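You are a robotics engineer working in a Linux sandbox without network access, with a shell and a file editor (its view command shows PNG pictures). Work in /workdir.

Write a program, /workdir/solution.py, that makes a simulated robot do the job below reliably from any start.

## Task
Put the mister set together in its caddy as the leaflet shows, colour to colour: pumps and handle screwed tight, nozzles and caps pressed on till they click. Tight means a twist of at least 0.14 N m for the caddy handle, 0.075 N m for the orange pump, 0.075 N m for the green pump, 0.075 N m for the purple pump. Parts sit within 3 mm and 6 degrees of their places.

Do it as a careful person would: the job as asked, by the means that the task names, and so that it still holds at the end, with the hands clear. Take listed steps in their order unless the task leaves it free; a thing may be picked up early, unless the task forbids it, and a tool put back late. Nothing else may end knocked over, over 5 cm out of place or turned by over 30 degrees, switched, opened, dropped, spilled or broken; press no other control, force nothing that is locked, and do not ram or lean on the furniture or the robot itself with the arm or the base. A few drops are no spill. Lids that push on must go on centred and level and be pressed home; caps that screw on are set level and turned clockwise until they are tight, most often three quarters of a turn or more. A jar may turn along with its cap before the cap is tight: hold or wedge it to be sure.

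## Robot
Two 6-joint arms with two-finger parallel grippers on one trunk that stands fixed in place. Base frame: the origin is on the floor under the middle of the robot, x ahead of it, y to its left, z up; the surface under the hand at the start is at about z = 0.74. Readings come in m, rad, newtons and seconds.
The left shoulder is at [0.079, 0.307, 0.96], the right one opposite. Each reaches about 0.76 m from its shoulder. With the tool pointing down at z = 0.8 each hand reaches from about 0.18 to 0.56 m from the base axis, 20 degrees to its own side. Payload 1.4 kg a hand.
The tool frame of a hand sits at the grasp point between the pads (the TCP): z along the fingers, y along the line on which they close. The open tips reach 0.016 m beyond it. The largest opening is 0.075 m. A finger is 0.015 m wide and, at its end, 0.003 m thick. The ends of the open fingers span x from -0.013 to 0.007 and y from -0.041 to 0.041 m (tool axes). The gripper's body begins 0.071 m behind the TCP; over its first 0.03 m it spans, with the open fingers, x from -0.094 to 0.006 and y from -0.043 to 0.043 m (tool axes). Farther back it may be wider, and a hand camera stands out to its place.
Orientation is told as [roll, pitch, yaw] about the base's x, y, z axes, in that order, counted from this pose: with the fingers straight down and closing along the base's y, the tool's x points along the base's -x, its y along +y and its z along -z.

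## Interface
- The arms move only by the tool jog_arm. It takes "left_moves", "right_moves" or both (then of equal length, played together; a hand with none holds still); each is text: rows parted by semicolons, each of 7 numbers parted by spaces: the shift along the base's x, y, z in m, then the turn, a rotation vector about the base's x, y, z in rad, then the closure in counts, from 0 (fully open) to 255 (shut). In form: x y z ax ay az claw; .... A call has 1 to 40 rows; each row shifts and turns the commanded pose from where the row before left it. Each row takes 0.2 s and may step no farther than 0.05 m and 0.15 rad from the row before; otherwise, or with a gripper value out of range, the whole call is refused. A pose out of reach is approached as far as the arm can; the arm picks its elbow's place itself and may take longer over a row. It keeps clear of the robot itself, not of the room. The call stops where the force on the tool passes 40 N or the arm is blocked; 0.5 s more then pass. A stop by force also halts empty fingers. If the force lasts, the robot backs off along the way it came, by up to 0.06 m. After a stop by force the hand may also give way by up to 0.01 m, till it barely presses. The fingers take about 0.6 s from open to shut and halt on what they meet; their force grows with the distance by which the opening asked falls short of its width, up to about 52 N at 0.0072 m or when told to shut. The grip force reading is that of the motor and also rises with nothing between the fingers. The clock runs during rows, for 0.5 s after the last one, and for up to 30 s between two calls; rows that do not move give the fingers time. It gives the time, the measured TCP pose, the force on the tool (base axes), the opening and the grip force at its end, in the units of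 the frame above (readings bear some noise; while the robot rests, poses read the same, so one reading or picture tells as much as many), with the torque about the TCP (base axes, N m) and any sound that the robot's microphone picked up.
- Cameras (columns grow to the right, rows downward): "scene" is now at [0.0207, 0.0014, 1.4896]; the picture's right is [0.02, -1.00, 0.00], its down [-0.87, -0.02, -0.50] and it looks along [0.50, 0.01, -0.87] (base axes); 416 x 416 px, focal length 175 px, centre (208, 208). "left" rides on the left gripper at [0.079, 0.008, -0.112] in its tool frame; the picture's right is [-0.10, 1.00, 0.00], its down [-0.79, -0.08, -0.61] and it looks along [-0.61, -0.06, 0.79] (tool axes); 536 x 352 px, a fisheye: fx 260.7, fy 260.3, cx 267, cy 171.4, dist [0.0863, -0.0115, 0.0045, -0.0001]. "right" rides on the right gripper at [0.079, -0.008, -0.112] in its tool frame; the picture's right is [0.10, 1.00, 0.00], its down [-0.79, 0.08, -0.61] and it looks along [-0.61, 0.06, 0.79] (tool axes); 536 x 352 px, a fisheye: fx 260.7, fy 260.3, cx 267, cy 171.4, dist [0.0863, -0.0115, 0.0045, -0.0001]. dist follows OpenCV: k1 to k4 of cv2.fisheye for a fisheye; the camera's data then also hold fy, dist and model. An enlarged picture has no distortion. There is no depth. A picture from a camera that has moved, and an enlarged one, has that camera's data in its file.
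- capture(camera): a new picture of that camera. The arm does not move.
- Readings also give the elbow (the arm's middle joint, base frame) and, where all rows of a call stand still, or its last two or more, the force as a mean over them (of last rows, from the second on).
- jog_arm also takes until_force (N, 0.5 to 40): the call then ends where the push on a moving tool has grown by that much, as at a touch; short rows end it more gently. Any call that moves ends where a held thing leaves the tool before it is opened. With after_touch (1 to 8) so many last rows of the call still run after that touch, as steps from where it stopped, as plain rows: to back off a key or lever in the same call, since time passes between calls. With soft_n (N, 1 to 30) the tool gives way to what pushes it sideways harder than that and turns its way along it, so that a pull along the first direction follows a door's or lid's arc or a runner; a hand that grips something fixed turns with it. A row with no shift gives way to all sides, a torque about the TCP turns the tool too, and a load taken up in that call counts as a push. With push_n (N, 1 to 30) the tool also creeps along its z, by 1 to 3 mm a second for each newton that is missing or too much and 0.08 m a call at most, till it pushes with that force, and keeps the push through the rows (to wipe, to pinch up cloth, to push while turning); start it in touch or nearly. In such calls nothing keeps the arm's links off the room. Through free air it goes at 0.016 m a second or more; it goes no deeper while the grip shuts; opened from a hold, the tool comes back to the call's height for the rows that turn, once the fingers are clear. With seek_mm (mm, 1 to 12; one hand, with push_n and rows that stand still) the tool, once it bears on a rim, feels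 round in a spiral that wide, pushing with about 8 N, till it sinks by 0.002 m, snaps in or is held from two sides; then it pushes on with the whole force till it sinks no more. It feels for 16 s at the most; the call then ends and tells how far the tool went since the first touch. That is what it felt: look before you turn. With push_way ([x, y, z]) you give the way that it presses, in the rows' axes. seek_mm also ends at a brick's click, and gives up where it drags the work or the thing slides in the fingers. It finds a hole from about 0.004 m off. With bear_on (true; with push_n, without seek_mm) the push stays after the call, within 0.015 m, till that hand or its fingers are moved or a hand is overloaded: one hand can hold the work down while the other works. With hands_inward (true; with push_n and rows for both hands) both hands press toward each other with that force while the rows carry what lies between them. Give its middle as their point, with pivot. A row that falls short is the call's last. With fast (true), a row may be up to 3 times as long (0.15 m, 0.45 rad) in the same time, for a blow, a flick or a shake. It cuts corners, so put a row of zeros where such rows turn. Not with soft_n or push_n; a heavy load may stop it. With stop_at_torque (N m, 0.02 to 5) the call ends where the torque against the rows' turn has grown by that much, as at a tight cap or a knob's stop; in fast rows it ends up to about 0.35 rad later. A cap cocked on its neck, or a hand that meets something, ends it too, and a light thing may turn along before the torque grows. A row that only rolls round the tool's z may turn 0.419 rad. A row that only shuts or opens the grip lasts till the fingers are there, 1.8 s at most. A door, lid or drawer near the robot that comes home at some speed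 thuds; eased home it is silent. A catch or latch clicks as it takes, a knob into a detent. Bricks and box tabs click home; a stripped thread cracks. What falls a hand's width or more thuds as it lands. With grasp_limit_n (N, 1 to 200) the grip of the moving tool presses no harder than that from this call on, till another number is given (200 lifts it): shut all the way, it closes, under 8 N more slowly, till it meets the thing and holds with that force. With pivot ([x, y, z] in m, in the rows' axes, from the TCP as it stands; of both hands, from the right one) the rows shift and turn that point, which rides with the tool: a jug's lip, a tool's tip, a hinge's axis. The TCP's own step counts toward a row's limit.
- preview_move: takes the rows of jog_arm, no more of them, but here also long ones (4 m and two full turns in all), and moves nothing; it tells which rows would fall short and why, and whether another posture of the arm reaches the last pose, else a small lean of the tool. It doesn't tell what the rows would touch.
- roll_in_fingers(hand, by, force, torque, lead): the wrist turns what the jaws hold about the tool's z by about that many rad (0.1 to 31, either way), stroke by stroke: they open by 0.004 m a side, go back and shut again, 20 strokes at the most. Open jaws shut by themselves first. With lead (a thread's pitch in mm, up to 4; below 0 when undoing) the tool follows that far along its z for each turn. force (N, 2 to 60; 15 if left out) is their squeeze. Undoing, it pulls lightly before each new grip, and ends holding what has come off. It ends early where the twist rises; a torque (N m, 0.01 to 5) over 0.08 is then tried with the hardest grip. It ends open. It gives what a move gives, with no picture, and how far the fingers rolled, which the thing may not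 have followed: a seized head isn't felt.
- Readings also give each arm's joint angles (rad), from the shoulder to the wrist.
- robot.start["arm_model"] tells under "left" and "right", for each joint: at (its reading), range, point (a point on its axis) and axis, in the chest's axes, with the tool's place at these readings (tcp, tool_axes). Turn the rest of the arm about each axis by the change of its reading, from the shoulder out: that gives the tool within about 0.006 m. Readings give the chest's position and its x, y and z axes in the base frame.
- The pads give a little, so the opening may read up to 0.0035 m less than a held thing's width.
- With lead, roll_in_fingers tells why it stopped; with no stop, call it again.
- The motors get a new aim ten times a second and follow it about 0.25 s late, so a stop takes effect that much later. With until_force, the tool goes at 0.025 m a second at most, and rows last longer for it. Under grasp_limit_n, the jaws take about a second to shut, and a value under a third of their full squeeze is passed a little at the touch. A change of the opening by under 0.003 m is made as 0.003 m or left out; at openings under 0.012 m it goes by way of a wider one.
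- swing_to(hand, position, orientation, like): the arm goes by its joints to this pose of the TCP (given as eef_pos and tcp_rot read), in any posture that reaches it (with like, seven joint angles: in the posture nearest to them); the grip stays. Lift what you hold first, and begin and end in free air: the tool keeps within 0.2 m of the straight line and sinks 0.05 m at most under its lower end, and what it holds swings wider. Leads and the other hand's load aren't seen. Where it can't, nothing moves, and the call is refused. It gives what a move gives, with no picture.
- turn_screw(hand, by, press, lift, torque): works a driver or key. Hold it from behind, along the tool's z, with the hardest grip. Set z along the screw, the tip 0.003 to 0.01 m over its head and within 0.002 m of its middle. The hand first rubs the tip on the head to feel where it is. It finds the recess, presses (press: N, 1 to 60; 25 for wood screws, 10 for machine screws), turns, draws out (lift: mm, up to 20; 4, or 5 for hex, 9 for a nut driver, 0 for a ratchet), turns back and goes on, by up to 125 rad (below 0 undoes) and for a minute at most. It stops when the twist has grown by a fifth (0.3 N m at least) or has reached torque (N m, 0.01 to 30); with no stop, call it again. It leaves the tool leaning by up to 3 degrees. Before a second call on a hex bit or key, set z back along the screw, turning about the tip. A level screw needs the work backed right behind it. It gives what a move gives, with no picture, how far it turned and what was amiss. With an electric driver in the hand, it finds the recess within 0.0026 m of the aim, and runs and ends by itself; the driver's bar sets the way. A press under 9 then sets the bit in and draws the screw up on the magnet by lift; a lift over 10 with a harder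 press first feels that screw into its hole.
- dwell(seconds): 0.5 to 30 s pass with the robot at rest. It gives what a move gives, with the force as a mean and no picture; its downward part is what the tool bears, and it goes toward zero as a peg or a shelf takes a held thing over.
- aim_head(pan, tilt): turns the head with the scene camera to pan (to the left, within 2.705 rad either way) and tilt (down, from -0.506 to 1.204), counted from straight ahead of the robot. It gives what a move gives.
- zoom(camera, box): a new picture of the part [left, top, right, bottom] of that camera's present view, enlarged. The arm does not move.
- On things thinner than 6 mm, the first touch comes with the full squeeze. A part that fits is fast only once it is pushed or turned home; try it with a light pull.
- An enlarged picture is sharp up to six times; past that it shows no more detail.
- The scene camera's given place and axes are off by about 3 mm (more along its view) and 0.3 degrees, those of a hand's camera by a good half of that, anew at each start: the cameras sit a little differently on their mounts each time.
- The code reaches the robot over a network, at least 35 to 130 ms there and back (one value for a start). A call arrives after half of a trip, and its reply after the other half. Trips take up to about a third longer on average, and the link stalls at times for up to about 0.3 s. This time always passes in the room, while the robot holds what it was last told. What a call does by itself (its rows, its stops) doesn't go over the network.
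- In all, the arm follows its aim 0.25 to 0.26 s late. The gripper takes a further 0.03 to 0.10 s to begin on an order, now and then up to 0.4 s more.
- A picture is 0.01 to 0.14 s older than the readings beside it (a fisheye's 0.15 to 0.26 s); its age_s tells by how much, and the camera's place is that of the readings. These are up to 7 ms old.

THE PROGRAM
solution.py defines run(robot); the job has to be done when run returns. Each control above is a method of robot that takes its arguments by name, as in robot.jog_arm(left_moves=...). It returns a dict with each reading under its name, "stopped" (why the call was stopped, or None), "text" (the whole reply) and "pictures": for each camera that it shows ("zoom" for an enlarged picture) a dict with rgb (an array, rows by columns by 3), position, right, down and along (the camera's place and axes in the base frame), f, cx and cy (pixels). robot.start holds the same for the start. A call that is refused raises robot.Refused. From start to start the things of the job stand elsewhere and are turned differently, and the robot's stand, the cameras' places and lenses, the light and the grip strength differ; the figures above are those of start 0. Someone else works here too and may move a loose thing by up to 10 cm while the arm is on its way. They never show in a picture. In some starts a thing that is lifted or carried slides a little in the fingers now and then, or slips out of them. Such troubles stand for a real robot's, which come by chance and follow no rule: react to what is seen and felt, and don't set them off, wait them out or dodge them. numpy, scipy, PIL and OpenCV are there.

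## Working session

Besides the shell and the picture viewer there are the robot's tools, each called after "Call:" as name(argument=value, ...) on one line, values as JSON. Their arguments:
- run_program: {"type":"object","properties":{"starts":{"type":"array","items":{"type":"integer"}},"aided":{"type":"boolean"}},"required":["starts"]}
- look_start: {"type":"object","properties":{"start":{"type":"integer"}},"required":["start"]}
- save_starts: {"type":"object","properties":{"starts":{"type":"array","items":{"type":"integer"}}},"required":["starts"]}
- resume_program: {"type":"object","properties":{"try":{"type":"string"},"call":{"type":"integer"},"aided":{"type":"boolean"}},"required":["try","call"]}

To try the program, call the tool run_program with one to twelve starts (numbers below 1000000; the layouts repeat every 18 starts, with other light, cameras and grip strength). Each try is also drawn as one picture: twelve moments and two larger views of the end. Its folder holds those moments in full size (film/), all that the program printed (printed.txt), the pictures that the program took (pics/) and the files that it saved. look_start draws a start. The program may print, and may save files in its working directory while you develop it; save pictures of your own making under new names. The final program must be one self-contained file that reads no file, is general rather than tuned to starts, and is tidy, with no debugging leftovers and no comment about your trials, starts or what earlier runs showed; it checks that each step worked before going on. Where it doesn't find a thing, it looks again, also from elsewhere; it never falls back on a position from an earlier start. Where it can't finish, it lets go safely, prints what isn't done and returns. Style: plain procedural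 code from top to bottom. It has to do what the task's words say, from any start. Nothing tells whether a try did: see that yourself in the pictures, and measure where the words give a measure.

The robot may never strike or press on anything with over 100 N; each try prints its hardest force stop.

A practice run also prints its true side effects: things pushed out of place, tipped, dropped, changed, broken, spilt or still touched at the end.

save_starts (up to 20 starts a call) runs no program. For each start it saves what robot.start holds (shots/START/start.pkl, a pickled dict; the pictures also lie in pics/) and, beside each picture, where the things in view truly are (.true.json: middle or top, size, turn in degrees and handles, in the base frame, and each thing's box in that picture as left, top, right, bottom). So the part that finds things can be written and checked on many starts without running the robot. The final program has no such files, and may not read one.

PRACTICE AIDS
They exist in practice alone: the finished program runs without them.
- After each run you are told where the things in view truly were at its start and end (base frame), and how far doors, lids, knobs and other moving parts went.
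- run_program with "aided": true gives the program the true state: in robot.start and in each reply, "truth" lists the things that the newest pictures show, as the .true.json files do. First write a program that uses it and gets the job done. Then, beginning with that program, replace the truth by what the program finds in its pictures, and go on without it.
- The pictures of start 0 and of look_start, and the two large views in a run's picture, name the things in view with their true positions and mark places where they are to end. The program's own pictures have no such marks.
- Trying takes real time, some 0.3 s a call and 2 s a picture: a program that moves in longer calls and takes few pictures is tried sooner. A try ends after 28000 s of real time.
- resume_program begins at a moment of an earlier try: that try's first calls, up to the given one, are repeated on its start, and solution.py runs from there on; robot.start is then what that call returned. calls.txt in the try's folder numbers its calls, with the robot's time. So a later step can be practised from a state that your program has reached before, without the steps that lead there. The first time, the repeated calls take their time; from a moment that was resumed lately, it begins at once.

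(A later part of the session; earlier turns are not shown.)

```bash
cd /workdir && cat src/p8_handling.py
```

```text
# ---------------------------------------------------------------- choosing grasps

# For each kind: the height at which the pads take it, its width there and the squeeze (N).
GRIPS = {'bottle': (47 * MM, 36 * MM, 30), 'funnel': (37 * MM, 36 * MM, 20), 'pump': (66 * MM, 27 * MM, 30),
         'nozzle': (11 * MM, 14.4 * MM, 30), 'cap': (19 * MM, 27 * MM, 30), 'handle': (133 * MM, 27.6 * MM, 50)}
# Other heights, widths and rolls of the hand for a part that is hard to get at, to be put down in a better place.
SPARE_GRIPS = {'pump': [(10 * MM, 3 * MM, 0), (24 * MM, 3 * MM, 0)], 'handle': [(65 * MM, 8 * MM, 0)], 'bottle': [(20 * MM, 36 * MM, 0)],
               'funnel': [(33 * MM, 36 * MM, 0), (5 * MM, 8 * MM, 0)],
               **{kind: [(None, GRIPS[kind][1], roll) for roll in (-0.27, -0.14, 0.14, 0.27)] for kind in ('nozzle', 'cap')}}
# Ways to grasp: how much wider than the part the jaws open, how far out it sits in them, and what that way costs.
GRASPS = ((20 * MM, 10 * MM, 0), (10 * MM, 10 * MM, 2), (10 * MM, 13 * MM, 4))
PADS = np.array([-4, 0, 10]) * MM
STAND_OFF = 50 * MM
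# By how much (rad) a part may have swung in the fingers: if it was taken standing and has met nothing since, and else.
FIRM_SWING, LOOSE_SWING = 0.006, 0.025
SWINGS = (0, -0.07, 0.07, -0.14, 0.14, -0.25, 0.25, -0.45, 0.45, -0.8, 0.8, -1.2, 1.2)
TIPPING_COST, REGRASP_COST, AWKWARD, HOPELESS = 6, 10, 30, 300


def hold_for(kind, lean, out=PADS[2], height=None, roll=0.0):
    """A part's pose in the tool's frame, with its axis crossing the pads and the fingers leaning against it."""
    if height is None:
        upside_down = abs(lean) > 1.7 and kind in ('cap', 'nozzle')
        height = SHAPES[kind]['height'] - GRIPS[kind][0] if upside_down else GRIPS[kind][0]
    return shift([PADS[0], 0, out]) @ turn(UP * roll) @ inverse(tool_pose(UP * height, 0, lean))


def holds_for(kind, step, out=PADS[2], height=None, span=None, roll=0.0):
    """The holds, by their leans in steps of degrees, in which the hand meets a part with its pads alone."""
    balls = hand_balls((span or GRIPS[kind][1]) + 5 * MM + abs(roll) * 10 * MM)
    holds = {lean: hold_for(kind, np.radians(lean), out, height, roll) for lean in np.arange(-180, 180, step)}
    return {lean: hold for lean, hold in holds.items() if (distance_to(new_thing(kind, hold), balls[:, :3]) > balls[:, 3]).all()}


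def squared(hold):
    """The same hold on a round part, with the part's y axis turned as near to the tool's as it goes."""
    return hold @ turn(UP * np.arctan2(-hold[1, 0], hold[1, 1]))


def spins_of(pose, count):
    """Equal poses of a round part, evenly turned about its axis. If it lies, the first has its y axis level."""
    first = heading(pose[2, :2]) if is_lying(pose) else 0.0
    return np.array([pose @ turn(UP * (first + 2 * np.pi * k / count)) for k in range(count)])


def in_field(hand, points):
    """Which points in the tool's frame lie in the field of the hand's camera."""
    seen = apply(inverse(arms[hand]['mount']), points)
    return np.abs(np.arctan2(seen[..., 1], seen[..., 2])) < 0.6


def sight_angle(hand, hold):
    """How far from end on, in degrees, the hand's camera sees a held part."""
    angle = np.degrees(angle_between(arms[hand]['mount'][:3, 3] - hold[:3, 3], hold[:3, 2]))
    return min(angle, 180 - angle)


def shows_in(hand, kind, hold, width):
    """Whether the hand's camera sees enough of a part in a hold to measure it."""
    if SHAPES[kind]['height'] > 50 * MM and sight_angle(hand, hold) < 15:
        return False
    points = apply(hold, np.vstack([ring(UP * z, SHAPES[kind]['radius'], 1)[0] for z in np.linspace(*SHAPES[kind]['coloured'], 3)]))
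    return np.mean(in_field(hand, points) & ~behind_fingers(arms[hand]['mount'][:3, 3], points, width)) > 0.3


def strain_of(hand, tools, width, skip, rise=None, watched=(0, 0, 30 * MM)):
    """How awkward it is to come to each of these tool poses; infinite where it cannot be done.

    The tool comes along its fingers, or straight down from a rise. On the way its camera should see the watched point.
    """
    cost, balls = np.full(len(tools), np.inf), hand_balls(width)
    index = np.flatnonzero((tools[:, 2, 2] < -0.3) & (link_angles(arms[hand], tools)[1] > -0.1))
    index = index[(tools[index, 2, :3] @ balls[:, :3].T - balls[:, 3]).min(1) + tools[index, 2, 3] > world['table'] + 0.5 * MM]
    if len(index):
        ways = np.array([tools[index]] * 3)
        ways[..., :3, 3] += np.array([0, 0.4, 1])[:, None, None] * (-STAND_OFF * tools[index, :3, 2] if rise is None else UP * rise)
        q, room = motor_angles(hand, ways)
        usable = room.min(0) > 0.03
        index, q, room, (near, far) = index[usable], q[:, usable], room.min(0)[usable], ways[1:, usable]
    if len(index):
        gap = clearance(hand, q.reshape(-1, 6), balls, skip, -10 * MM, 12 * MM).reshape(3, -1).min(0)
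        sight = np.linspace(watched, arms[hand]['mount'][:3, 3], 16)[1:]
        sight = sight @ near[:, :3, :3].transpose(0, 2, 1) + near[:, None, :3, 3]
        blind = np.any([distance_to(thing, sight).min(1) < 2 * MM for thing in others_than(*skip)], axis=0)
        blind = blind + 3 * (not in_field(hand, watched))
        barred = sum(length(length((far - pose) * [0.06, 0.06, 0.06, 1])) < 0.03 for pose in arms[hand]['barred'])
        cost[index] = np.where(gap > 0.5 * MM, 3 * blind + 8 * barred + ((12 * MM - gap) / (4 * MM)) ** 2
                               + (np.maximum(0.2 - room, 0) / 0.08) ** 2 + (np.maximum(1.25 - q[..., 2].min(0), 0) / 0.2) ** 2
                               + (1 + tools[index, 2, 2]) / 0.17 + 8 * np.abs(tools[index, 2, 1]) + 0.3 * q[0, :, 5] ** 2, np.inf)
    return cost


def around(name):
    """The names of a part and of what it is fitted on, which do not count as being in the hand's way."""
    return [name] + [other for other in stack_under(name) if PARTS[other][0] != 'bottle' or PARTS[name][0] == 'pump']


def grasps_of(name, thorough):
    """The ways to take a part, the easiest first."""
    thing = things[name]
    kind = thing['kind']
    spins = spins_of(thing['pose'], 72 if thorough else 30)
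    grips = [(None, GRIPS[kind][1], 0)] + SPARE_GRIPS.get(kind, []) * (thorough and thing['state'] == 'loose')
    found = {}
    for (height, span, roll), (extra, out, price) in itertools.product(grips, GRASPS):
        holds = holds_for(kind, 2.5 if thorough else 10, out, height, span, roll)
        tools = spins @ inverse(np.array(list(holds.values())))[:, None]
        for hand in HANDS:
            costs = price + strain_of(hand, tools.reshape(-1, 4, 4), span + extra, around(name)).reshape(len(holds), -1)
            for lean, row, cost in zip(holds, tools, costs):
                key = (hand, height, roll, lean // 5)
                least = cost.min() + (6 * (not shows_in(hand, kind, holds[lean], span)) if np.isfinite(cost.min()) else 0)
                if least < found.get(key, {'cost': np.inf})['cost']:
                    found[key] = dict(cost=least, hand=hand, hold=holds[lean], tool=row[np.argmin(cost)], span=span, opening=span + extra)
    return sorted(found.values(), key=lambda grasp: grasp['cost'])


def best_spin(hand, name, hold, count=30):
    """The easiest way to bring a part down on its seat in this hold: the cost, and the part's pose."""
    kind = things[name]['kind']
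    askew = abs(apply(inverse(hold), PADS)[2] - GRIPS[kind][0]) > 20 * MM or abs(hold[1, 2]) > 0.12
    too_steep = kind in PUSH_GRIPS and not -0.2 < np.arctan2(-hold[0, 2], -hold[2, 2]) < 1
    if things[name].get('aside') or askew or too_steep or sight_angle(hand, hold) < 17:
        return np.inf, None
    poses = spins_of(place_of(name), count)
    cost = 1.5 * strain_of(hand, poses @ inverse(hold), GRIPS[kind][1] + 8 * MM, around(name), FITS[kind]['rise'],
                           apply(hold, lip_of(name)))
    return cost.min() + (max(35 - sight_angle(hand, hold), 0) / 5) ** 2, poses[np.argmin(cost)]


def bare_spots(name):
    """Points on the table that are well apart, and far from everything but one part."""
    spots = table_grid(0.02)
    spots = spots[(outside(field(), spots) < -0.01) & (outside(world['top'], spots) < -0.055)]
    room = np.min([distance_to(other, spots + UP * 0.01) - 0.03 * (other['kind'] == 'caddy') for other in others_than(name)], axis=0)
    chosen = []
    for spot in spots[np.argsort(-room)][:np.sum(room > 0.03)]:
        if len(chosen) < 30 and all(length(spot - other) > 0.055 for other in chosen):
            chosen.append(spot)
    return chosen


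def free_among(name, poses):
    """Those of some poses of a part in which it is clear of everything else."""
    balls = load_balls(things[name]['kind'], np.eye(4))[:, :3]
    points = np.array([apply(pose, balls) for pose in poses]).reshape(-1, len(balls), 3)
    free = np.min([distance_to(other, points).min(1) for other in others_than(name)], axis=0) > 0.012
    return [pose for pose, clear in zip(poses, free) if clear]


def resting_places(name):
    """Poses in which a part can be put down on bare table, as groups of equal spins."""
    kind = things[name]['kind']
    tilts = SHAPES[kind]['tilts'][:1 + (name in world['fallen'])]
    poses = [at_rest(kind, spot, yaw, tilt) for spot in bare_spots(name) for tilt in tilts
             for yaw in (np.arange(0, 6.28, 0.42) if np.sin(tilt) > 0.5 else [0])]
    return [spins_of(pose, 2 if is_lying(pose) else 20) for pose in free_among(name, poses)]


def toppling_places(hand, name):
    """Poses in which a held part is as low over bare table as the hand can bring it, though it will not stay so."""
    balls, poses = balls_now(hand), []
    for spot, yaw, lean in itertools.product(bare_spots(name), (-0.8, 0, 0.8), (-0.3, 0, 0.3, 0.6)):
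        tool = tool_pose(spot, azimuth_from(hand, spot) + yaw, lean)
        lowest = (apply(tool, balls[:, :3])[:, 2] - balls[:, 3]).min()
        poses.append(shift(UP * (world['table'] + 2 * MM - lowest)) @ tool @ arms[hand]['hold'])
    return [pose[None] for pose in free_among(name, poses)]


def may_be_tipped(name):
    """Whether a part may need turning over, and is squat enough to be let go on its edge to that end."""
    return name in world['fallen'] and SHAPES[things[name]['kind']]['height'] < 50 * MM


def on_edge(name, poses):
    """Poses on the table from which a part tips over into one of some resting poses."""
    z, r = SHAPES[things[name]['kind']]['profile'].T
    poses = np.concatenate([poses @ about(things[name]['middle'], turn([0, angle, 0])) for angle in (-0.5, 0.5)])
    upright = poses[:, 2, 2:3]
    poses[:, 2, 3] = world['table'] + (r * np.sqrt(1 - upright ** 2) - z * upright).max(1)
    return poses


def resting_strain(hand, name, places, hold):
    """For each resting place, the strain of its easiest spin in this hold, and that spin."""
    width = GRIPS[things[name]['kind']][1] + GRASPS[1][0]
    cost = strain_of(hand, np.concatenate(places) @ inverse(hold), width, [name], STAND_OFF)
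    groups = np.split(cost, np.cumsum([len(place) for place in places])[:-1])
    return np.array([group.min() for group in groups]), [place[np.argmin(group)] for place, group in zip(places, groups)]


def stops_for(name):
    """The places where a part may be let go on its way, and the cost of getting it from each to its seat."""
    places = resting_places(name)
    if not places:
        return None
    holds = list(itertools.product(HANDS, holds_for(things[name]['kind'], 10, GRASPS[2 * may_be_tipped(name)][1]).values()))
    edges = [on_edge(name, place) for place in places if may_be_tipped(name)]
    strain = np.array([resting_strain(hand, name, places + edges, hold)[0] for hand, hold in holds])
    holding = direct = np.array([0.0 if things[name].get('aside') else best_spin(hand, name, hold)[0] for hand, hold in holds])
    for _ in range(3):
        resting = (strain[:, :len(places)] + holding[:, None]).min(0) + REGRASP_COST
        resting = np.r_[resting, resting[:len(edges)] + TIPPING_COST]
        holding = np.minimum(direct, (strain + resting).min(1))
    return places + edges, np.minimum(resting, HOPELESS)


def way_on(hand, name, hold, stops):
    """The easiest way on for a part in a hold: the cost, the part's next pose, and whether that is on its seat."""
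    way = (*best_spin(hand, name, hold, 60), True)
    if stops:
        strain, poses = resting_strain(hand, name, stops[0], hold)
        k = np.argmin(strain + stops[1])
        way = min(way, (strain[k] + stops[1][k], poses[k], False), key=lambda option: option[0])
    return way


def headroom(name, pose):
    """The least gap that a part keeps from other things as it rises from a pose."""
    points = load_balls(things[name]['kind'], pose)[:, :3] + np.arange(0.01, 0.08, 0.01)[:, None, None] * UP
    return min(distance_to(other, points).min() for other in others_than(*around(name)))


def way_out(hand, tool, width, name, hold, height):
    """The clearest way to raise a part by a height, or by as much as the arm can, if need be from under something.

    Gives the gap that the way keeps, and its motor angles.
    """
    balls = np.vstack([hand_balls(width), load_balls(things[name]['kind'], hold)])
    asides = [about(tool[:3, 3], turn(UP * yaw)) for yaw in (-0.4, 0.4, -0.8, 0.8)]
    asides += [shift(level(yaw) * out) for out in (0.025, 0.05, 0.075) for yaw in np.arange(0, 6.28, 0.524)]
    ways = [[shift(unit(UP - back * tool[:3, 2]) * height * share)] for share in (1, 0.6) for back in (0, 0.6, 3)]
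    ways += [[shift(UP * 8 * MM), aside, shift(UP * height * share)] for aside in asides for share in (1, 0.3)]
    best = (-np.inf, None)
    for moves in ways:
        bonus = (1 - len(moves)) * 0.5 * MM
        if best[0] < 3 * MM + bonus:
            corners = list(itertools.accumulate(moves, lambda pose, move: move @ pose, initial=tool))
            path, room = (np.concatenate(column) for column in zip(*(line(hand, a, b) for a, b in zip(corners, corners[1:]))))
            gap = min(clearance(hand, path, balls, around(name), -10 * MM)[1:].min(), 3 * MM,
                      headroom(name, corners[-1] @ hold) - 5 * MM)
            best = max(best, (gap + min(room.min(), 0) + bonus, path), key=lambda way: way[0])
    return best


def can_come_out(name, option):
    return (headroom(name, things[name]['pose']) > 0
            or way_out(option['hand'], option['tool'], option['span'], name, option['hold'], 40 * MM)[0] > -1 * MM)


def plan_pick(name):
    """The grasp with which a part gets to its seat most easily, if need be by way of resting places."""
    least, best, stops = HOPELESS, None, None
    for thorough in (False, True):
        grasps = grasps_of(name, thorough) if least > AWKWARD else []
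        for detour in (False, True):
            for option in grasps:
                if option['cost'] + detour * (REGRASP_COST + 5) < least:
                    stops = stops or detour and stops_for(name)
                    cost = option['cost'] + way_on(option['hand'], name, option['hold'], detour and stops)[0]
                    if cost < least and can_come_out(name, option):
                        least, best = cost, option
    if best is None:
        raise Cramped('neither hand can get the %s to its place' % name, place_of(name)[:3, 3] if grasps else middle_of(things[name]))
    say(' plan', name, best['hand'], 'lean %.0f' % np.degrees(np.arctan2(best['hold'][0, 2], -best['hold'][2, 2])), 'span %.0f roll %.2f' % (best['span'] * 1000, best['hold'][1, 2]),
        'open %.0f' % (best['opening'] * 1000), 'grasp %.1f total %.1f' % (best['cost'], least))
    return best


def plan_put(hand, name):
    """The pose to which to take a held part, and whether that is on its seat or at a resting place."""
    way = way_on(hand, name, arms[hand]['hold'], None)
    if way[0] > REGRASP_COST + 5:
        way = way_on(hand, name, arms[hand]['hold'], stops_for(name))
    places = [] if np.isfinite(way[0]) else toppling_places(hand, name)
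    if places:
        way = way_on(hand, name, arms[hand]['hold'], (places, np.zeros(len(places))))
        world['fallen'].add(name)
    if not np.isfinite(way[0]):
        raise Trouble('the %s cannot be set down as it is held' % name)
    say(' put: cost %.1f' % way[0], 'seat' if way[2] else way[1][:3, 3] * 1000, way[1][:3, 2])
    return way[1:]


# ---------------------------------------------------------------- picking and putting down

def look_at(hand, name, reach):
    return look(hand, middle_of(things[name]), things[name]['extent'] + reach)


def holder():
    return next((hand for hand in HANDS if arms[hand]['load']), None)


def still_held(hand):
    return not arms[hand]['lost'] and shut_on(hand, arms[hand]['span'])


def refit_load(hand, view):
    """Fit the held part's pose in the fingers to a picture, searching wider if it has slid or swung.

    Tells whether the picture bears that pose out.
    """
    arm = arms[hand]
    if not still_held(hand):
        raise Trouble('the %s has slipped out' % arm['load'])
    thing, tool, others = things[arm['load']], tool_now(hand), others_than(*around(arm['load']))
    if out_of_sight(view, thing, others) or not shows_in(hand, thing['kind'], arm['hold'], arm['width']):
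        return True
    pieces, roll = [(thing['kind'], np.eye(4))], 0.015 + 0.7 * abs(arm['hold'][1, 2]) * (abs(arm['hold'][1, 2]) > 0.08)
    frame = shift(apply(tool, PADS)) @ swing(level(heading(tool[:, 1])), tool[:3, 1]) @ turn(UP * (heading(tool[:, 1]) - np.pi / 2))
    pose, share, _ = fit(view, pieces, thing['pose'], frame, [0.7 * MM, 1 * MM, 1.5 * MM, roll, arm['swing'], roll], 3 * MM, others)
    needed = share + 0.13
    for angle, slide in itertools.product(SWINGS if share < 0.8 else (), (0, -10 * MM)):
        start = frame @ shift(UP * slide) @ turn([0, angle, 0]) @ inverse(frame) @ thing['pose']
        wide, wide_share, _ = fit(view, pieces, start, frame, [1.5 * MM, 1 * MM, 6 * MM, roll, 0.15, roll], 8 * MM, others)
        score = wide_share - 0.25 * angle_between(wide[:3, 2], thing['pose'][:3, 2])
        if score > needed and wide_share > 0.6 and colour_share(view, arm['load'], wide) > 0.4:
            pose, share, needed, arm['swing'] = wide, wide_share, score, LOOSE_SWING
    if share > 0.45:
        arm['hold'] = squared(inverse(tool) @ pose)
        thing['pose'] = tool @ arm['hold']
    return share > 0.45


def check_load(hand, view):
    if not refit_load(hand, view):
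        raise Trouble('the %s is not in the hand as it should be' % arms[hand]['load'])


def hover_at(name):
    """Bring a hand in front of a part and look at the part again. Gives the grasp, or nothing if it will no longer do."""
    if is_lying(things[name]['pose']) and not things[name].get('seen closely'):
        look_closely(name)
    thing = things[name]
    if (thing['kind'] in MOUTHS and name in world['fallen'] and thing['state'] == 'loose'
            and thing.get('way up', np.zeros(3)) @ thing['pose'][:3, 2] < 0.9):
        find_mouth(name)
    plan = plan_pick(name)
    hand, before = plan['hand'], thing['pose']
    take_turn(hand)
    open_to(hand, FULL_OPENING if plan['opening'] > 45 * MM else plan['opening'] + 15 * MM)
    travel(hand, motor_angles(hand, plan['tool'] @ shift(-UP * STAND_OFF))[0])
    open_to(hand, plan['opening'])
    if thing['state'] == 'started':
        inspect(hand, name, [height_over_place(name)])
    elif not refit_resting(look_at(hand, name, 25 * MM), name) and not thing.get('seen closely'):
        return look_closely(name)
    tool = moved_to(before, thing['pose']) @ inverse(before) @ plan['tool']
    near = length(six_of(inverse(plan['tool']) @ tool) * [1, 1, 1, 0.05, 0.05, 0.05]) < 15 * MM
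    if near and np.isfinite(strain_of(hand, tool[None], plan['opening'] - 3 * MM, around(name))[0]):
        return dict(plan, tool=tool)
    return None


def grasp(name):
    """Take hold of a part. Gives the hand that holds it."""
    plan = hover_at(name) or hover_at(name) or hover_at(name)
    if not plan:
        raise Trouble('the %s keeps moving' % name)
    hand, thing = plan['hand'], things[name]
    trim = np.zeros(3)
    for back, pace in ((25 * MM, 0.5), (0, 0.3), (0, 0.3)):
        goal = plan['tool'] @ shift(-UP * back)
        glide(hand, shift(trim) @ goal, pace)
        miss = (tool_now(hand) - goal)[:3, 3]
        say('   reach miss', miss * 1000)
        if length(miss) > 4.5 * MM:
            trim = np.clip(trim - 0.8 * miss, -10 * MM, 10 * MM)
        elif not back:
            break
    squeeze(hand, GRIPS[thing['kind']][2], plan['span'])
    hold = inverse(tool_now(hand)) @ thing['pose']
    off_centre = apply(hold, apply(inverse(plan['hold']), PADS) * UP)[1]
    standing = thing['state'] == 'loose' and thing['kind'] != 'funnel' and not is_lying(thing['pose'])
    arms[hand].update(load=name, hold=squared(shift([0, -off_centre, 0]) @ hold), span=plan['span'], lost=False, snapped=False,
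                      swing=FIRM_SWING if standing else LOOSE_SWING, touch=tool_now(hand) if thing['state'] == 'started' else None)
    thing['state'] = 'held'
    if not still_held(hand):
        raise Trouble('the fingers have missed the %s' % name)
    return hand


def pick(name):
    hand = grasp(name)
    lift(hand, 40 * MM)
    check_load(hand, look_at(hand, name, 5 * MM))
    return hand


def lift(hand, height):
    arm = arms[hand]
    follow(hand, way_out(hand, tool_now(hand), arm['width'], arm['load'], arm['hold'], height)[1], 0.4)
    rest(hand)


def let_go(hand, state):
    """Ease off whatever the hand presses with, and open it."""
    arm = arms[hand]
    follow(hand, [arm['q']], learn=False)
    things[arm['load']]['state'], arm['load'], arm['touch'] = state, None, None
    open_to(hand, arm['width'] + 10 * MM)


def back_off(hand):
    """Draw the open fingers back from a part, by the way that is clearest."""
    tool = tool_now(hand)
    paths = [line(hand, tool, shift(unit(up * UP - tool[:3, 2]) * 45 * MM) @ tool) for up in (1, 0, 10)]
    balls = balls_now(hand)
    gaps = [min(clearance(hand, path, balls, (), -10 * MM).min(), 2 * MM) + min(room.min(), 0) for path, room in paths]
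    follow(hand, paths[np.argmax(gaps)][0], 0.5)
    rest(hand)


def settled(kind, pose):
    """The resting pose that is nearest to the pose in which a part is let go over the table."""
    tilt = min(SHAPES[kind]['tilts'], key=lambda tilt: abs(tilt - angle_between(pose[:3, 2], UP)))
    return at_rest(kind, np.r_[coloured_axis(kind, pose)[0, :2], world['table']], heading(pose[:, 2]), tilt)


def put_down(hand, name, pose):
    """Set a held part down on the table; from a little higher if it does not show how it sits in the fingers."""
    arm = arms[hand]
    travel(hand, motor_angles(hand, shift(UP * STAND_OFF) @ pose @ inverse(arm['hold']))[0], pace=0.7)
    rest(hand)
    unseen = not refit_load(hand, look_at(hand, name, 5 * MM))
    tool = shift(UP * 12 * MM * unseen) @ moved_to(things[name]['pose'], pose) @ inverse(arm['hold'])
    lead = lead_down(hand, tool)
    plunge(hand, shift(UP * 10 * MM) @ tool, STAND_OFF - 10 * MM, lead)
    miss = tool_now(hand)[2, 3] - tool[2, 3] - 10 * MM
    plunge(hand, shift(-UP * (miss + 2 * MM)) @ tool, 21 * MM, lead)
    things[name].update({'out of sight': False, 'seen closely': True, 'aside': False})
    let_go(hand, 'loose')
    things[name]['pose'] = settled(things[name]['kind'], things[name]['pose'])
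    back_off(hand)
    refit_resting(look_at(hand, name, 25 * MM), name)


def move_aside(name):
    """Put a part down where it is easy to get at and in nothing's way."""
    things[name].update(aside=True, moved=True)
    hand = holder() or pick(name)
    put_down(hand, name, plan_put(hand, name)[0])
```

```bash
cd /workdir && cat src/p7_survey.py
```

```text
# ---------------------------------------------------------------- finding things in a picture

AREA = np.array([[0.17, -0.52], [0.88, 0.52]])  # ahead and to the left, as the head faces at the start
TILE = 76
# For each colour, against the table's white: the range of hue, the least chroma and the most brightness.
TINTS = {'orange': (0.35, 0.95, 0.25, 1), 'green': (2.15, 2.95, 0.16, 1), 'purple': (-1.4, -0.65, 0.16, 1),
         'wood': (0.95, 1.5, 0.2, 1), 'brown': (0.1, 0.95, 0.1, -0.5), 'steel': (-4, 4, 0, -0.3)}
# The parts in the order in which they are put in, with their kinds and colours.
PARTS = {'funnel': ('funnel', 'steel'),
         **{'%s %s' % (colour, kind): (kind, colour) for kind in ('bottle', 'pump', 'nozzle', 'cap') for colour in COLOURS},
         'handle': ('handle', 'brown')}
STEPS = ('funnel', 'bottle', 'pump', 'nozzle', 'cap', 'handle')


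def overview():
    """One sharp picture of the work area, pieced together from enlarged pictures of the scene camera."""
    lens, pose = world['lens']['scene'], camera_now('scene')
    whole = {'to camera': inverse(pose), 'f': lens['f'], 'centre': np.array([lens['cx'], lens['cy']])}
    corners = list(itertools.product(*AREA.T, (world['table'], world['table'] + 0.06)))
    corners = project(whole, apply(world['facing'], corners))
    size = np.array(lens['rgb'].shape[1::-1])
    counts = np.minimum(np.ceil(np.ptp(corners, axis=0) / TILE), size // TILE).astype(int)
    first = np.clip((corners.min(0) + corners.max(0) - counts * TILE) / 2, 0, size - counts * TILE).astype(int)
    tiles = [[world['robot'].zoom(camera='scene', box=[int(v) for v in (left, top, left + TILE, top + TILE)])['pictures']['zoom']
              for left in first[0] + TILE * np.arange(counts[0])] for top in first[1] + TILE * np.arange(counts[1])]
    corner = tiles[0][0]
    return with_shades({'camera': 'scene', 'rgb': np.vstack([np.hstack([tile['rgb'] for tile in row]) for row in tiles]),
                        'f': corner['f'], 'centre': np.array([corner['cx'], corner['cy']]) - 0.5,
                        'eye': pose[:3, 3], 'to camera': inverse(pose)})


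def tint(view, colour):
    """Which pixels have a colour."""
    if 'tints' not in view:
        shades = np.log(view['smooth'] + 4) - view['white']
        warm, yellow = shades[..., 0] - shades[..., 1], shades[..., 1] - shades[..., 2]
        hue, chroma, bright = np.arctan2(yellow, warm), np.hypot(warm, yellow), shades.mean(2)
        view['tints'] = {name: ((hue > low) & (hue < high) & (chroma > least) & (bright < most)).astype(np.float32)
                         for name, (low, high, least, most) in TINTS.items()}
        view['tints']['steel'] *= chroma < 0.25
        even = cv2.morphologyEx(bright, cv2.MORPH_GRADIENT, np.ones((5, 5), np.uint8)) < 0.25
        view['tints']['white'] = ((chroma < 0.1) & (bright > -0.75) & even).astype(np.uint8)
        view['tints']['orange'] += view['tints']['wood'] * (view['smooth'][..., 0] > 245)  # glare turns orange yellow
    return view['tints'][colour]


def in_area(points):
    local = apply(inverse(world['facing']), points)[..., :2]
    return ((local > AREA[0]) & (local < AREA[1])).all(-1)


def table_grid(spacing):
    ahead, left = np.meshgrid(*(np.arange(low, high, spacing) for low, high in AREA.T))
    return apply(world['facing'], np.c_[ahead.ravel(), left.ravel(), np.full(ahead.size, world['table'])])


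def outside(outline_points, points):
    """How far points lie outside an outline, seen from above; below zero inside it."""
    return np.array([-cv2.pointPolygonTest(outline_points, (float(x), float(y)), True) for x, y, _ in points])


def find_table(view):
    """The outline of the table's top: the largest white stretch in a picture."""
    mask = cv2.morphologyEx(tint(view, 'white'), cv2.MORPH_OPEN, np.ones((9, 9), np.uint8))
    border = max(cv2.findContours(mask, cv2.RETR_EXTERNAL, cv2.CHAIN_APPROX_NONE)[0], key=cv2.contourArea)[::5, 0]
    points = on_level(view, border, world['table'])
    return cv2.convexHull(points[~behind_arms(view, points), :2].astype(np.float32))


def colour_marks(kind):
    """Points on a block with the colour that they have (weight 1) or lack (weight -1)."""
    if kind == 'caddy':
        marks = [(colour, ring([*place, RING_TOP], 22 * MM, 0.012)[0], 1) for colour, place in SOCKETS.items()]
        return marks + [('wood', np.vstack([ring([*FUNNEL_HOLE, CADDY_TOP], r, 1)[0] for r in (0.014, 0.028)]), 1)]
    if kind == 'rack':
        along = np.linspace(-0.105, 0.105, 8)
        return [('wood', np.array([(x, y, z) for y in along for x, z in ((-0.034, 0.008), (-0.016, 0.07), (0.016, 0.07))]), 1),
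                ('wood', np.array([(x, y, z) for y in along for x, z in ((-0.052, 0), (0.036, 0.07))]), -1)]
    pictures = [(0, y, z) for y in (-0.112, -0.136, -0.16) for z in (0.022, 0.05, 0.078)] + [(0, y, 0.032) for y in (-0.02, 0, 0.02)]
    paper = [(0, y, z) for y in (-0.19, -0.08, -0.05, 0.06) for z in (0.02, 0.05, 0.08)]
    return [('wood', np.array(pictures), 1), ('wood', np.array(paper), -1)]


def find_block(view, kind, spots, yaws):
    """The pose near one of the spots and yaws at which a block best shows in a picture, and how well it shows."""
    others = [thing for thing in others_than(kind) if thing['state'] == 'loose']
    for thing in others:
        spots = spots[distance_to(thing, spots + UP * 0.005) > 0.03]
    lean = turn([0, LEAFLET_LEAN if kind == 'leaflet' else 0, 0])
    scores = np.zeros((len(yaws), len(spots)))
    for colour, points, weight in colour_marks(kind):
        blurred = cv2.GaussianBlur(tint(view, colour), (0, 0), 2.5)
        for k, yaw in enumerate(yaws):
            scores[k] += weight * sample(blurred, project(view, spots[:, None] + apply(turn(UP * yaw) @ lean, points))).mean(1)
    best = (0.0, None)
    for _ in range(8):
        k, j = np.unravel_index(np.argmax(scores), scores.shape)
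        scores[np.ix_(np.cos(yaws - yaws[k]) > 0.99, length(spots - spots[j]) < 0.02)] = -1
        frame = shift(spots[j]) @ turn(UP * yaws[k])
        solids = others_than(kind) if kind != 'caddy' else others + carried_by_caddy(frame)
        pose, share, _ = fit(view, [(kind, np.eye(4))], frame @ lean, frame, [0.01, 0.01, 0, 0, 0, 0.1], 0.01, solids)
        if share > best[0]:
            best = (share, pose)
    return best


def carried_by_caddy(pose):
    """The parts that have been set, as they would stand with the caddy at a pose."""
    return [dict(thing, pose=pose @ inverse(things['caddy']['pose']) @ thing['pose'])
            for thing in things.values() if thing['state'] != 'loose']


def at_rest(kind, point, yaw, tilt):
    """The pose of a part that rests on a level top, with the middle of its coloured stretch over a point of that top."""
    z, r = SHAPES[kind]['profile'].T
    pose = turn(UP * yaw) @ turn([0, tilt, 0])
    over = apply(pose, UP * SHAPES[kind]['coloured'].mean()) * [1, 1, 0]
    return shift(point - over + UP * (r * np.sin(tilt) - z * np.cos(tilt)).max()) @ pose


def colour_share(view, name, pose):
    """How well a picture shows a part's colour where it would be at a pose, and not beside it."""
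    kind, colour = PARTS[name]
    axis, radius = coloured_axis(kind, pose, 7), SHAPES[kind]['radius']
    coloured = 0.0
    for part in (0.6, 0.9):
        inner = (axis[1:-1, None] + ring(0, part * radius, 1)[0] @ pose[:3, :3].T).reshape(-1, 3)
        inner = inner[in_picture(view, project(view, inner)) & ~hidden(view, inner, others_than(name), MM)]
        if len(inner) >= 10:
            tinted = sample(tint(view, colour), project(view, inner)[None]).mean()
            coloured = max(coloured, min(1.0, tinted / 0.6) * min(1.0, 0.7 + len(inner) / 150))
    across = unit(np.cross(pose[:3, 2], view['eye'] - axis[3])) * (radius + 4 * MM)
    spills = sample(tint(view, colour), project(view, axis + np.array([across, -across])[:, None])).mean() * (kind != 'funnel')
    return coloured * (1 - 0.5 * spills)


def fit_resting(view, name, pose, reach, doubt, known=False):
    """Fit a resting part to a picture, within reach of a pose that is off by about doubt.

    Gives how well its lines and its colour show, and its pose. Clear lines alone will do for a part known to be there.
    """
    kind = PARTS[name][0]
    frame = shift(coloured_axis(kind, pose)[0]) @ turn(UP * heading(pose[:, 2]))
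    spread = [doubt, doubt] + ([1.3 * MM, 0, 0.03, 30 * doubt] if is_lying(pose) else [1 * MM, 0.003, 0.003, 0])
    pose, share, _ = fit(view, [(kind, np.eye(4))], pose, frame, spread, reach, others_than(name))
    return share * max(colour_share(view, name, pose), 0.9 * known * share ** 2), pose


def forget(name):
    """Take a part off the map that is not where it was, and may have fallen."""
    del things[name]
    world['fallen'].add(name)
    world['searched'][name].clear()


def footholds(view, points, fallen):
    """Where parts rest that would be at these points on the table: there, or on the rack's plate.

    Parts that have fallen may also be on top of the caddy or the rack.
    """
    on_table = np.c_[points[:, :2], np.full(len(points), world['table'])]
    slopes = (view['eye'] - points) / (view['eye'] - points)[:, 2:]
    feet = on_table
    for kind, height in (('rack', RACK_PLATE), ('caddy', CADDY_TOP), ('rack', RACK_TOP))[:3 if fallen else 1]:
        if kind in things:
            higher = on_table + slopes * height
            on_it = distance_to(things[kind], higher - UP * 3 * MM) < 0
            feet = np.vstack([higher[on_it], feet]) if height == RACK_TOP else np.where(on_it[:, None], higher, feet)
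    return feet


def blobs(view, name, height, beyond):
    """The footholds of the clearest unexplained patches of a part's colour and size, taken to be at a height over them.

    They may lie so far beyond the outline of the table.
    """
    kind, colour = PARTS[name]
    middle = on_level(view, np.array(view['rgb'].shape[1::-1]) / 2, world['table'] + height)
    size = SHAPES[kind]['radius'] * view['f'] / np.clip(apply(view['to camera'], middle)[2], 0.1, 1.5)
    mask = cv2.resize(tint(view, colour), None, fx=0.5, fy=0.5, interpolation=cv2.INTER_AREA)
    strength = cv2.GaussianBlur(mask, (0, 0), 0.3 * size) - cv2.GaussianBlur(mask, (0, 0), 0.8 * size)
    window = np.ones((int(size / 2) * 2 + 1,) * 2, np.uint8)
    rows, columns = np.nonzero((strength >= cv2.dilate(strength, window)) & (strength > 0.12))
    pixels, fallen = 2 * np.c_[columns, rows][np.argsort(-strength[rows, columns])] + 0.5, name in world['fallen']
    feet = footholds(view, on_level(view, pixels, world['table'] + height), fallen)
    feet = feet[in_area(feet) & (outside(world['top'], feet) < beyond)]
    alike = [other for other in others_than(name) if colour not in COLOURS or other['colour'] in (colour, None)]
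    return feet[~hidden(view, feet + UP * height, alike, 0.0)][:5 + 3 * fallen]


def guesses(view, name):
    """Poses from which to fit a part: as it usually rests and, once it has gone missing, as it may have fallen."""
    kind = PARTS[name][0]
    poses = []
    if kind == 'funnel' and 'rack' in things:
        poses = [things['rack']['pose'] @ shift([0, y, FUNNEL_IN_RACK]) for y in RACK_HOLES]
    for tilt in SHAPES[kind]['tilts'][:None if name in world['fallen'] else 1 - bool(poses)]:
        height = coloured_axis(kind, at_rest(kind, np.zeros(3), 0, tilt))[0, 2]
        for foot in blobs(view, name, height, 0.01 if view['camera'] == 'scene' else 0.2):
            poses += [at_rest(kind, foot, yaw, tilt) for yaw in (np.arange(0, 6.28, 0.35) if np.sin(tilt) > 0.5 else [0])]
    return poses


def find_part(view, name, poses):
    """Of some rough poses, the one from which a part best fits a picture without standing in something else."""
    kind = PARTS[name][0]
    reach, best = 0.8 * SHAPES[kind]['radius'], (0.0, None)
    for _ in range(2):
        for pose in poses:
            score, pose = fit_resting(view, name, pose, reach, reach)
            axis = coloured_axis(kind, pose, 3)
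            if distance_to(things['caddy'], axis[1] - UP * CADDY_TOP) < 0:
                score *= 0.8  # the caddy's rings have the parts' colours
            if score > best[0] and all(distance_to(other, axis).min() > 4 * MM for other in others_than(name)):
                best = (score, pose)
        if best[0] < 0.35 or not is_lying(best[1]):
            break
        poses = [about(coloured_axis(kind, best[1])[0], turn(UP * yaw)) @ best[1] @ shift(UP * along * reach)
                 for yaw in (-0.1, 0, 0.1, np.pi) for along in (-0.7, 0, 0.7)]
    return best


def out_of_sight(view, thing, others):
    """Whether other things hide most of a part's coloured stretch."""
    return hidden(dict(view, camera='scene'), coloured_axis(thing['kind'], thing['pose'], 5), others, 2 * MM).mean() > 0.7


def refit_resting(view, name):
    """Fit a part on the map to a picture, or find it nearby; forget it if it does not show though it should.

    Tells whether the part is in the picture's sight.
    """
    thing = things[name]
    if out_of_sight(view, thing, others_than(name)):
        return False
    score, pose = fit_resting(view, name, thing['pose'], 6 * MM, 2.5 * MM, True)
    if score < 0.7 or length(coloured_axis(thing['kind'], pose - thing['pose'])[0]) > 5 * MM:
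        score, pose = max((score - 0.05, pose), find_part(view, name, [pose] + guesses(view, name)), key=lambda found: found[0])
    if score < 0.45:
        forget(name)
        raise Trouble('the %s is not where it was' % name)
    thing['pose'] = pose
    return True


def find_parts(view, names, hints=None):
    """Add those of the named parts that a picture shows, the clearest first; hints are likely poses for some of them."""
    tried = {}
    for needed in (0.82, 0.7, 0.6) if view['camera'] != 'scene' else (0.82, 0.72):
        for name in sorted(names, key=lambda name: -SHAPES[PARTS[name][0]]['radius']):
            if name not in things:
                if name not in tried or tried[name][0] != len(things):
                    tried[name] = (len(things), *find_part(view, name, (hints or {}).get(name, []) + guesses(view, name)))
                _, score, pose = tried[name]
                if score > needed:
                    things[name] = new_thing(PARTS[name][0], pose, PARTS[name][1])
                    say('  found', name, '%.2f' % score, pose[:3, 3] * 1000, pose[:3, 2])


def find_clutter(view):
    """Take patches of colour that nothing known explains for low boxes."""
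    mask = cv2.morphologyEx(sum(tint(view, colour) for colour in COLOURS), cv2.MORPH_OPEN, np.ones((5, 5), np.uint8))
    count, labels, stats, _ = cv2.connectedComponentsWithStats((mask[::3, ::3] > 0).astype(np.uint8))
    for label in range(1, count):
        if 30 < stats[label, cv2.CC_STAT_AREA] < 1000:
            points = on_level(view, 3 * np.argwhere(labels == label)[:, ::-1], world['table'] + 0.012)
            points = points[~hidden(view, points, things.values(), 3 * MM)]
            if len(points) > 30:
                middle, size, angle = cv2.minAreaRect(points[:, :2].astype(np.float32))
                boxes = np.array([[(0, 0, 0.01), (size[0] / 2, size[1] / 2, 0.01)]])
                things['clutter %d' % label] = new_thing('clutter', standing_at([*middle, np.radians(angle)], world['table']), None, boxes)


def find_blocks(view):
    """Find the caddy, the rack and the leaflet, unless they still are where they were."""
    facing = heading(world['facing'][:, 0])
    spots = table_grid(0.008)
    spots = spots[in_picture(view, project(view, spots))]
    wooden = sample(cv2.GaussianBlur(tint(view, 'wood'), (0, 0), 12), project(view, spots + UP * 0.02)[None])[0] > 0.15
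    for kind, where, yaws, needed in (('caddy', spots[wooden], np.arange(0, 6.28, 0.14), 0.65),
                                      ('rack', spots[wooden], facing + np.arange(-1.57, 1.57, 0.07), 0.5),
                                      ('leaflet', spots, facing + np.arange(-0.7, 0.7, 0.07), 0.45)):
        share = 0.0
        if kind in things:
            pose = things[kind]['pose']
            pose, share, _ = fit(view, [(kind, np.eye(4))], pose, shift(pose[:3, 3]), [0.01, 0.01, 0, 0, 0, 0.1], 0.01, others_than(kind))
        if share < needed + 0.1 and len(where):
            share, pose = max((share, pose if share else None), find_block(view, kind, where, yaws), key=lambda found: found[0])
        say('  block', kind, '%.2f' % share)
        if share > needed and kind == 'caddy' and kind in things:
            set_caddy(pose)
        elif share > needed:
            things[kind] = new_thing(kind, pose)
    if 'caddy' not in things:
        raise Trouble('the caddy is not to be seen')


def drop_the_gone(view):
    """Forget loose parts that a picture should show but does not, and follow those that have shifted."""
    for name in [name for name in PARTS if name in things and things[name]['state'] == 'loose']:
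        thing = things[name]
        axis = coloured_axis(thing['kind'], thing['pose'], 5)
        if in_picture(view, project(view, axis)).all() and not hidden(view, axis, others_than(name), 3 * MM).any():
            score, pose = fit_resting(view, name, thing['pose'], 8 * MM, 8 * MM)
            if score < 0.55 and not thing.get('out of sight'):
                forget(name)
            elif score > 0.8 and length(pose[:3, 3] - thing['pose'][:3, 3]) > 8 * MM:
                thing['pose'] = pose


# ---------------------------------------------------------------- surveying the table

def missing():
    return [name for name in PARTS if name not in things]


def field():
    """The outline of the stretch on which the things of the job stand, and which therefore is table."""
    feet = [middle_of(thing)[None, :2] for name, thing in things.items() if name in PARTS and thing['state'] != 'held']
    feet += [apply(things[kind]['pose'], CORNERS * BLOCKS[kind][0, 1])[:, :2] for kind in ('caddy', 'rack') if kind in things]
    world['feet'] = cv2.convexHull(np.vstack([world.get('feet', feet[0]), *feet]).astype(np.float32))[:, 0]
    return world['feet']


def look_onto(points, weights, radius, axis=UP):
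    """A picture from the hand's camera that can best see some points, as nearly along an axis as may be."""
    middle = np.average(points, 0, weights)
    best = (0.0, None, None)
    for hand in HANDS:
        for q, eye in zip(*viewpoints(hand, middle, (0.22, 0.3, 0.38), 0.03)):
            clear = ~hidden({'camera': 'scene', 'eye': eye}, points, [t for t in things.values() if t['boxes'] is not None
                                                                      or distance_to(t, middle) > 0.005], 2 * MM)
            score = (weights @ clear) * (1 + abs(unit(eye - middle) @ axis)) / np.sqrt(length(eye - middle)) / (1 + 0.05 * q[5] ** 2)
            if score > best[0]:
                best = (score, hand, q)
    return look_from(best[1], best[2], middle, radius) if best[0] else None


def behind_arms(view, points):
    """Which points the robot's arms hide from the scene camera."""
    joints = [np.vstack([arm['point'][0], chain(arm, arm['q'])[1]]) for arm in arms.values()]
    links = np.vstack([np.linspace(own[:-1], own[1:], 8).reshape(-1, 3) for own in joints])
    return (length(np.cross(links - view['eye'], unit(points - view['eye'])[:, None])) < 0.06).any(1)


def unexplained(view, colour):
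    """Points on the table at which a picture shows a colour that no known thing accounts for."""
    pixels = 4 * np.argwhere(cv2.erode(tint(view, colour), np.ones((3, 3), np.uint8))[::4, ::4] > 0)[:, ::-1]
    points = on_level(view, pixels, world['table'] + 0.012)
    points = points[in_area(points)]
    return points[~hidden(view, points, [t for t in things.values() if t['colour'] == colour or t['kind'] in ('caddy', 'leaflet')], 4 * MM)]


def hiding_places(view, name):
    """Points at which a part that a picture does not show may be, and how likely each is."""
    kind, colour = PARTS[name]
    height = coloured_axis(kind, at_rest(kind, np.zeros(3), 0, SHAPES[kind]['tilts'][0]))[0, 2]
    points = table_grid(0.012) + UP * height
    covered = hidden(view, points, others_than('leaflet'), -1 * MM) & (outside(world['top'], points) < 0)
    points = points[covered | behind_arms(view, points) | ~in_picture(view, project(view, points))]
    points = points[np.min([distance_to(thing, points) for thing in things.values()], axis=0) > 3 * MM]
    traces, patches = unexplained(view, colour), blobs(view, name, height, 0.2) + UP * height
    traces = traces[outside(field(), traces) < 0.03]
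    traces = traces[::len(traces) // 200 + 1]
    weights = np.r_[np.ones(len(points)), np.full(len(traces), min(5.0, 60 / (len(traces) + 1))), np.full(len(patches), 25.0)]
    points = np.vstack([points, traces, patches])
    return points, weights * np.exp(-np.maximum(outside(field(), points), 0) / 0.08)


def hunt(name, points, weights, count):
    """Look for a part with the hands' cameras, at the likeliest points first, and less so where it has been sought before."""
    for spot in world['searched'][name]:
        weights = weights * np.where(length(points - spot) < 0.07, 0.25, 1)
    for _ in range(count):
        if name in things or not len(points):
            return
        near = length(points[:, None] - points[weights > 0.2 * weights.max()]) < 0.07
        near = near[:, np.argmax(weights @ near)]
        world['searched'][name].append(np.average(points[near], 0, weights[near]))
        view = look_onto(points[near], weights[near], 0.13)
        if view:
            sought = missing()
            find_parts(view, sought)
            for found in set(sought) & set(things):
                things[found].update({'out of sight': True, 'seen closely': True})
            weights = weights * np.where(in_picture(view, project(view, points), 20) & ~hidden(view, points, things.values(), MM), 0.02, 1)
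        weights[near] *= 0.4


def close_view(name, radius, axis=UP):
    """A picture of a part from close by."""
    middle = coloured_axis(things[name]['kind'], things[name]['pose'])[0]
    view = look_onto(np.vstack([middle, ring(middle, 0.02, 1)[0]]), np.r_[6.0, np.ones(12)], radius, axis)
    if not view:
        raise Trouble('neither camera gets a view of the %s' % name)
    return view


def look_closely(name):
    """Tell from close by how a part rests."""
    view, thing = close_view(name, 0.09), things.pop(name)
    find_parts(view, missing(), {name: [thing['pose']]})
    if name not in things:
        world['fallen'].add(name)
        raise Trouble('the %s is not where it seemed to be' % name)
    things[name].update({'out of sight': thing.get('out of sight'), 'seen closely': True})


def shows_mouth(view, kind, pose, end):
    """Whether a picture shows a dark opening in a part's end at a height along its axis."""
    inner, outer = (sample(view['shades'], project(view, apply(pose, ring(UP * end, MOUTHS[kind] + off, 1)[0]))[None])[0, :, 3]
                    for off in (-1.1 * MM, 1.1 * MM))
    say('   mouth %.3f' % np.median(outer - inner))
    return np.median(outer - inner) > 0.15


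def find_mouth(name):
    """Tell which way a nozzle or cap points, by looks from above and along its axis."""
    thing = things[name]
    kind, height = thing['kind'], SHAPES[thing['kind']]['height']
    turns = [(0, 0)] + [(yaw, np.pi / 2) for yaw in np.linspace(0, np.pi, 12, endpoint=False)]
    scores, axis = np.zeros(len(turns)), UP
    for count in range(4):
        view = close_view(name, thing['extent'] + 12 * MM, 10 * axis)
        foot = middle_of(thing) - UP * (SHAPES[kind]['radius'] if is_lying(thing['pose']) else height / 2)
        fits = [fit_resting(view, name, at_rest(kind, foot, yaw, tilt), 8 * MM, 5 * MM) for yaw, tilt in turns]
        scores += [score for score, _ in fits]
        score, pose = fits[np.argmax(scores)]
        axis, facing = pose[:3, 2], unit(view['eye'] - foot) @ pose[:3, 2]
        say('   mouth view', count, 'facing %.2f' % facing, scores)
        if score < 0.5:
            break
        thing['pose'] = pose
        if abs(facing) > (0.5 if is_lying(pose) and count else 0.9 - 0.08 * count):
            if shows_mouth(view, kind, pose, height * (facing > 0)) == (facing > 0):
                thing['pose'] = pose @ about(thing['middle'], turn([0, np.pi, 0]))
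            thing.update({'way up': thing['pose'][:3, 2], 'seen closely': True})
            say('   way up', thing['way up'])
            return
    forget(name)
    raise Trouble('the %s does not show which way it points' % name)


def survey(names, count):
    """Bring the map of the table up to date, and look from elsewhere for those of the named parts that do not show."""
    for hand in HANDS:
        park(hand)
    view = overview()
    for name in [name for name in things if name.startswith('clutter')]:
        del things[name]
    world['top'] = find_table(view)
    find_blocks(view)
    drop_the_gone(view)
    find_parts(view, missing())
    for name, places in [(name, hiding_places(view, name)) for name in names if name not in things]:
        hunt(name, *places, count)
    find_clutter(view)


def scene_caddy(near):
    """The caddy's pose as the scene camera sees it near a pose."""
    pose, share, _ = fit(look('scene', near[:3, 3], 0.15), [('caddy', np.eye(4))], near, near, [0.02, 0.02, 0, 0, 0, 0.1], 0.02,
                         others_than('caddy'))
    if share < 0.6:
        raise Trouble('the caddy has moved')
    return pose


def get_ready():
    """Map the table, calibrate both arms on the caddy, and bring the scene camera into line with them."""
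    world.update({'sightings': [], 'scene fix': np.eye(4), 'table': 0.74})
    world.pop('feet', None)
    things.clear()
    for arm in arms.values():
        arm['errors'] = USUAL_ERRORS.copy()
    survey([], 0)
    seen = scene_caddy(things['caddy']['pose'])
    for hand in HANDS:
        sight_caddy(hand, 8)
    park(HANDS[-1])
    if length(six_of(inverse(seen) @ scene_caddy(seen)) * [1, 1, 1, 0, 0, 0.1]) > 1.5 * MM:
        raise Trouble('the caddy has moved')
    world['scene fix'] = things['caddy']['pose'] @ inverse(seen)
    for thing in others_than('caddy'):
        thing['pose'] = world['scene fix'] @ thing['pose']
    survey(PARTS, 3)
```

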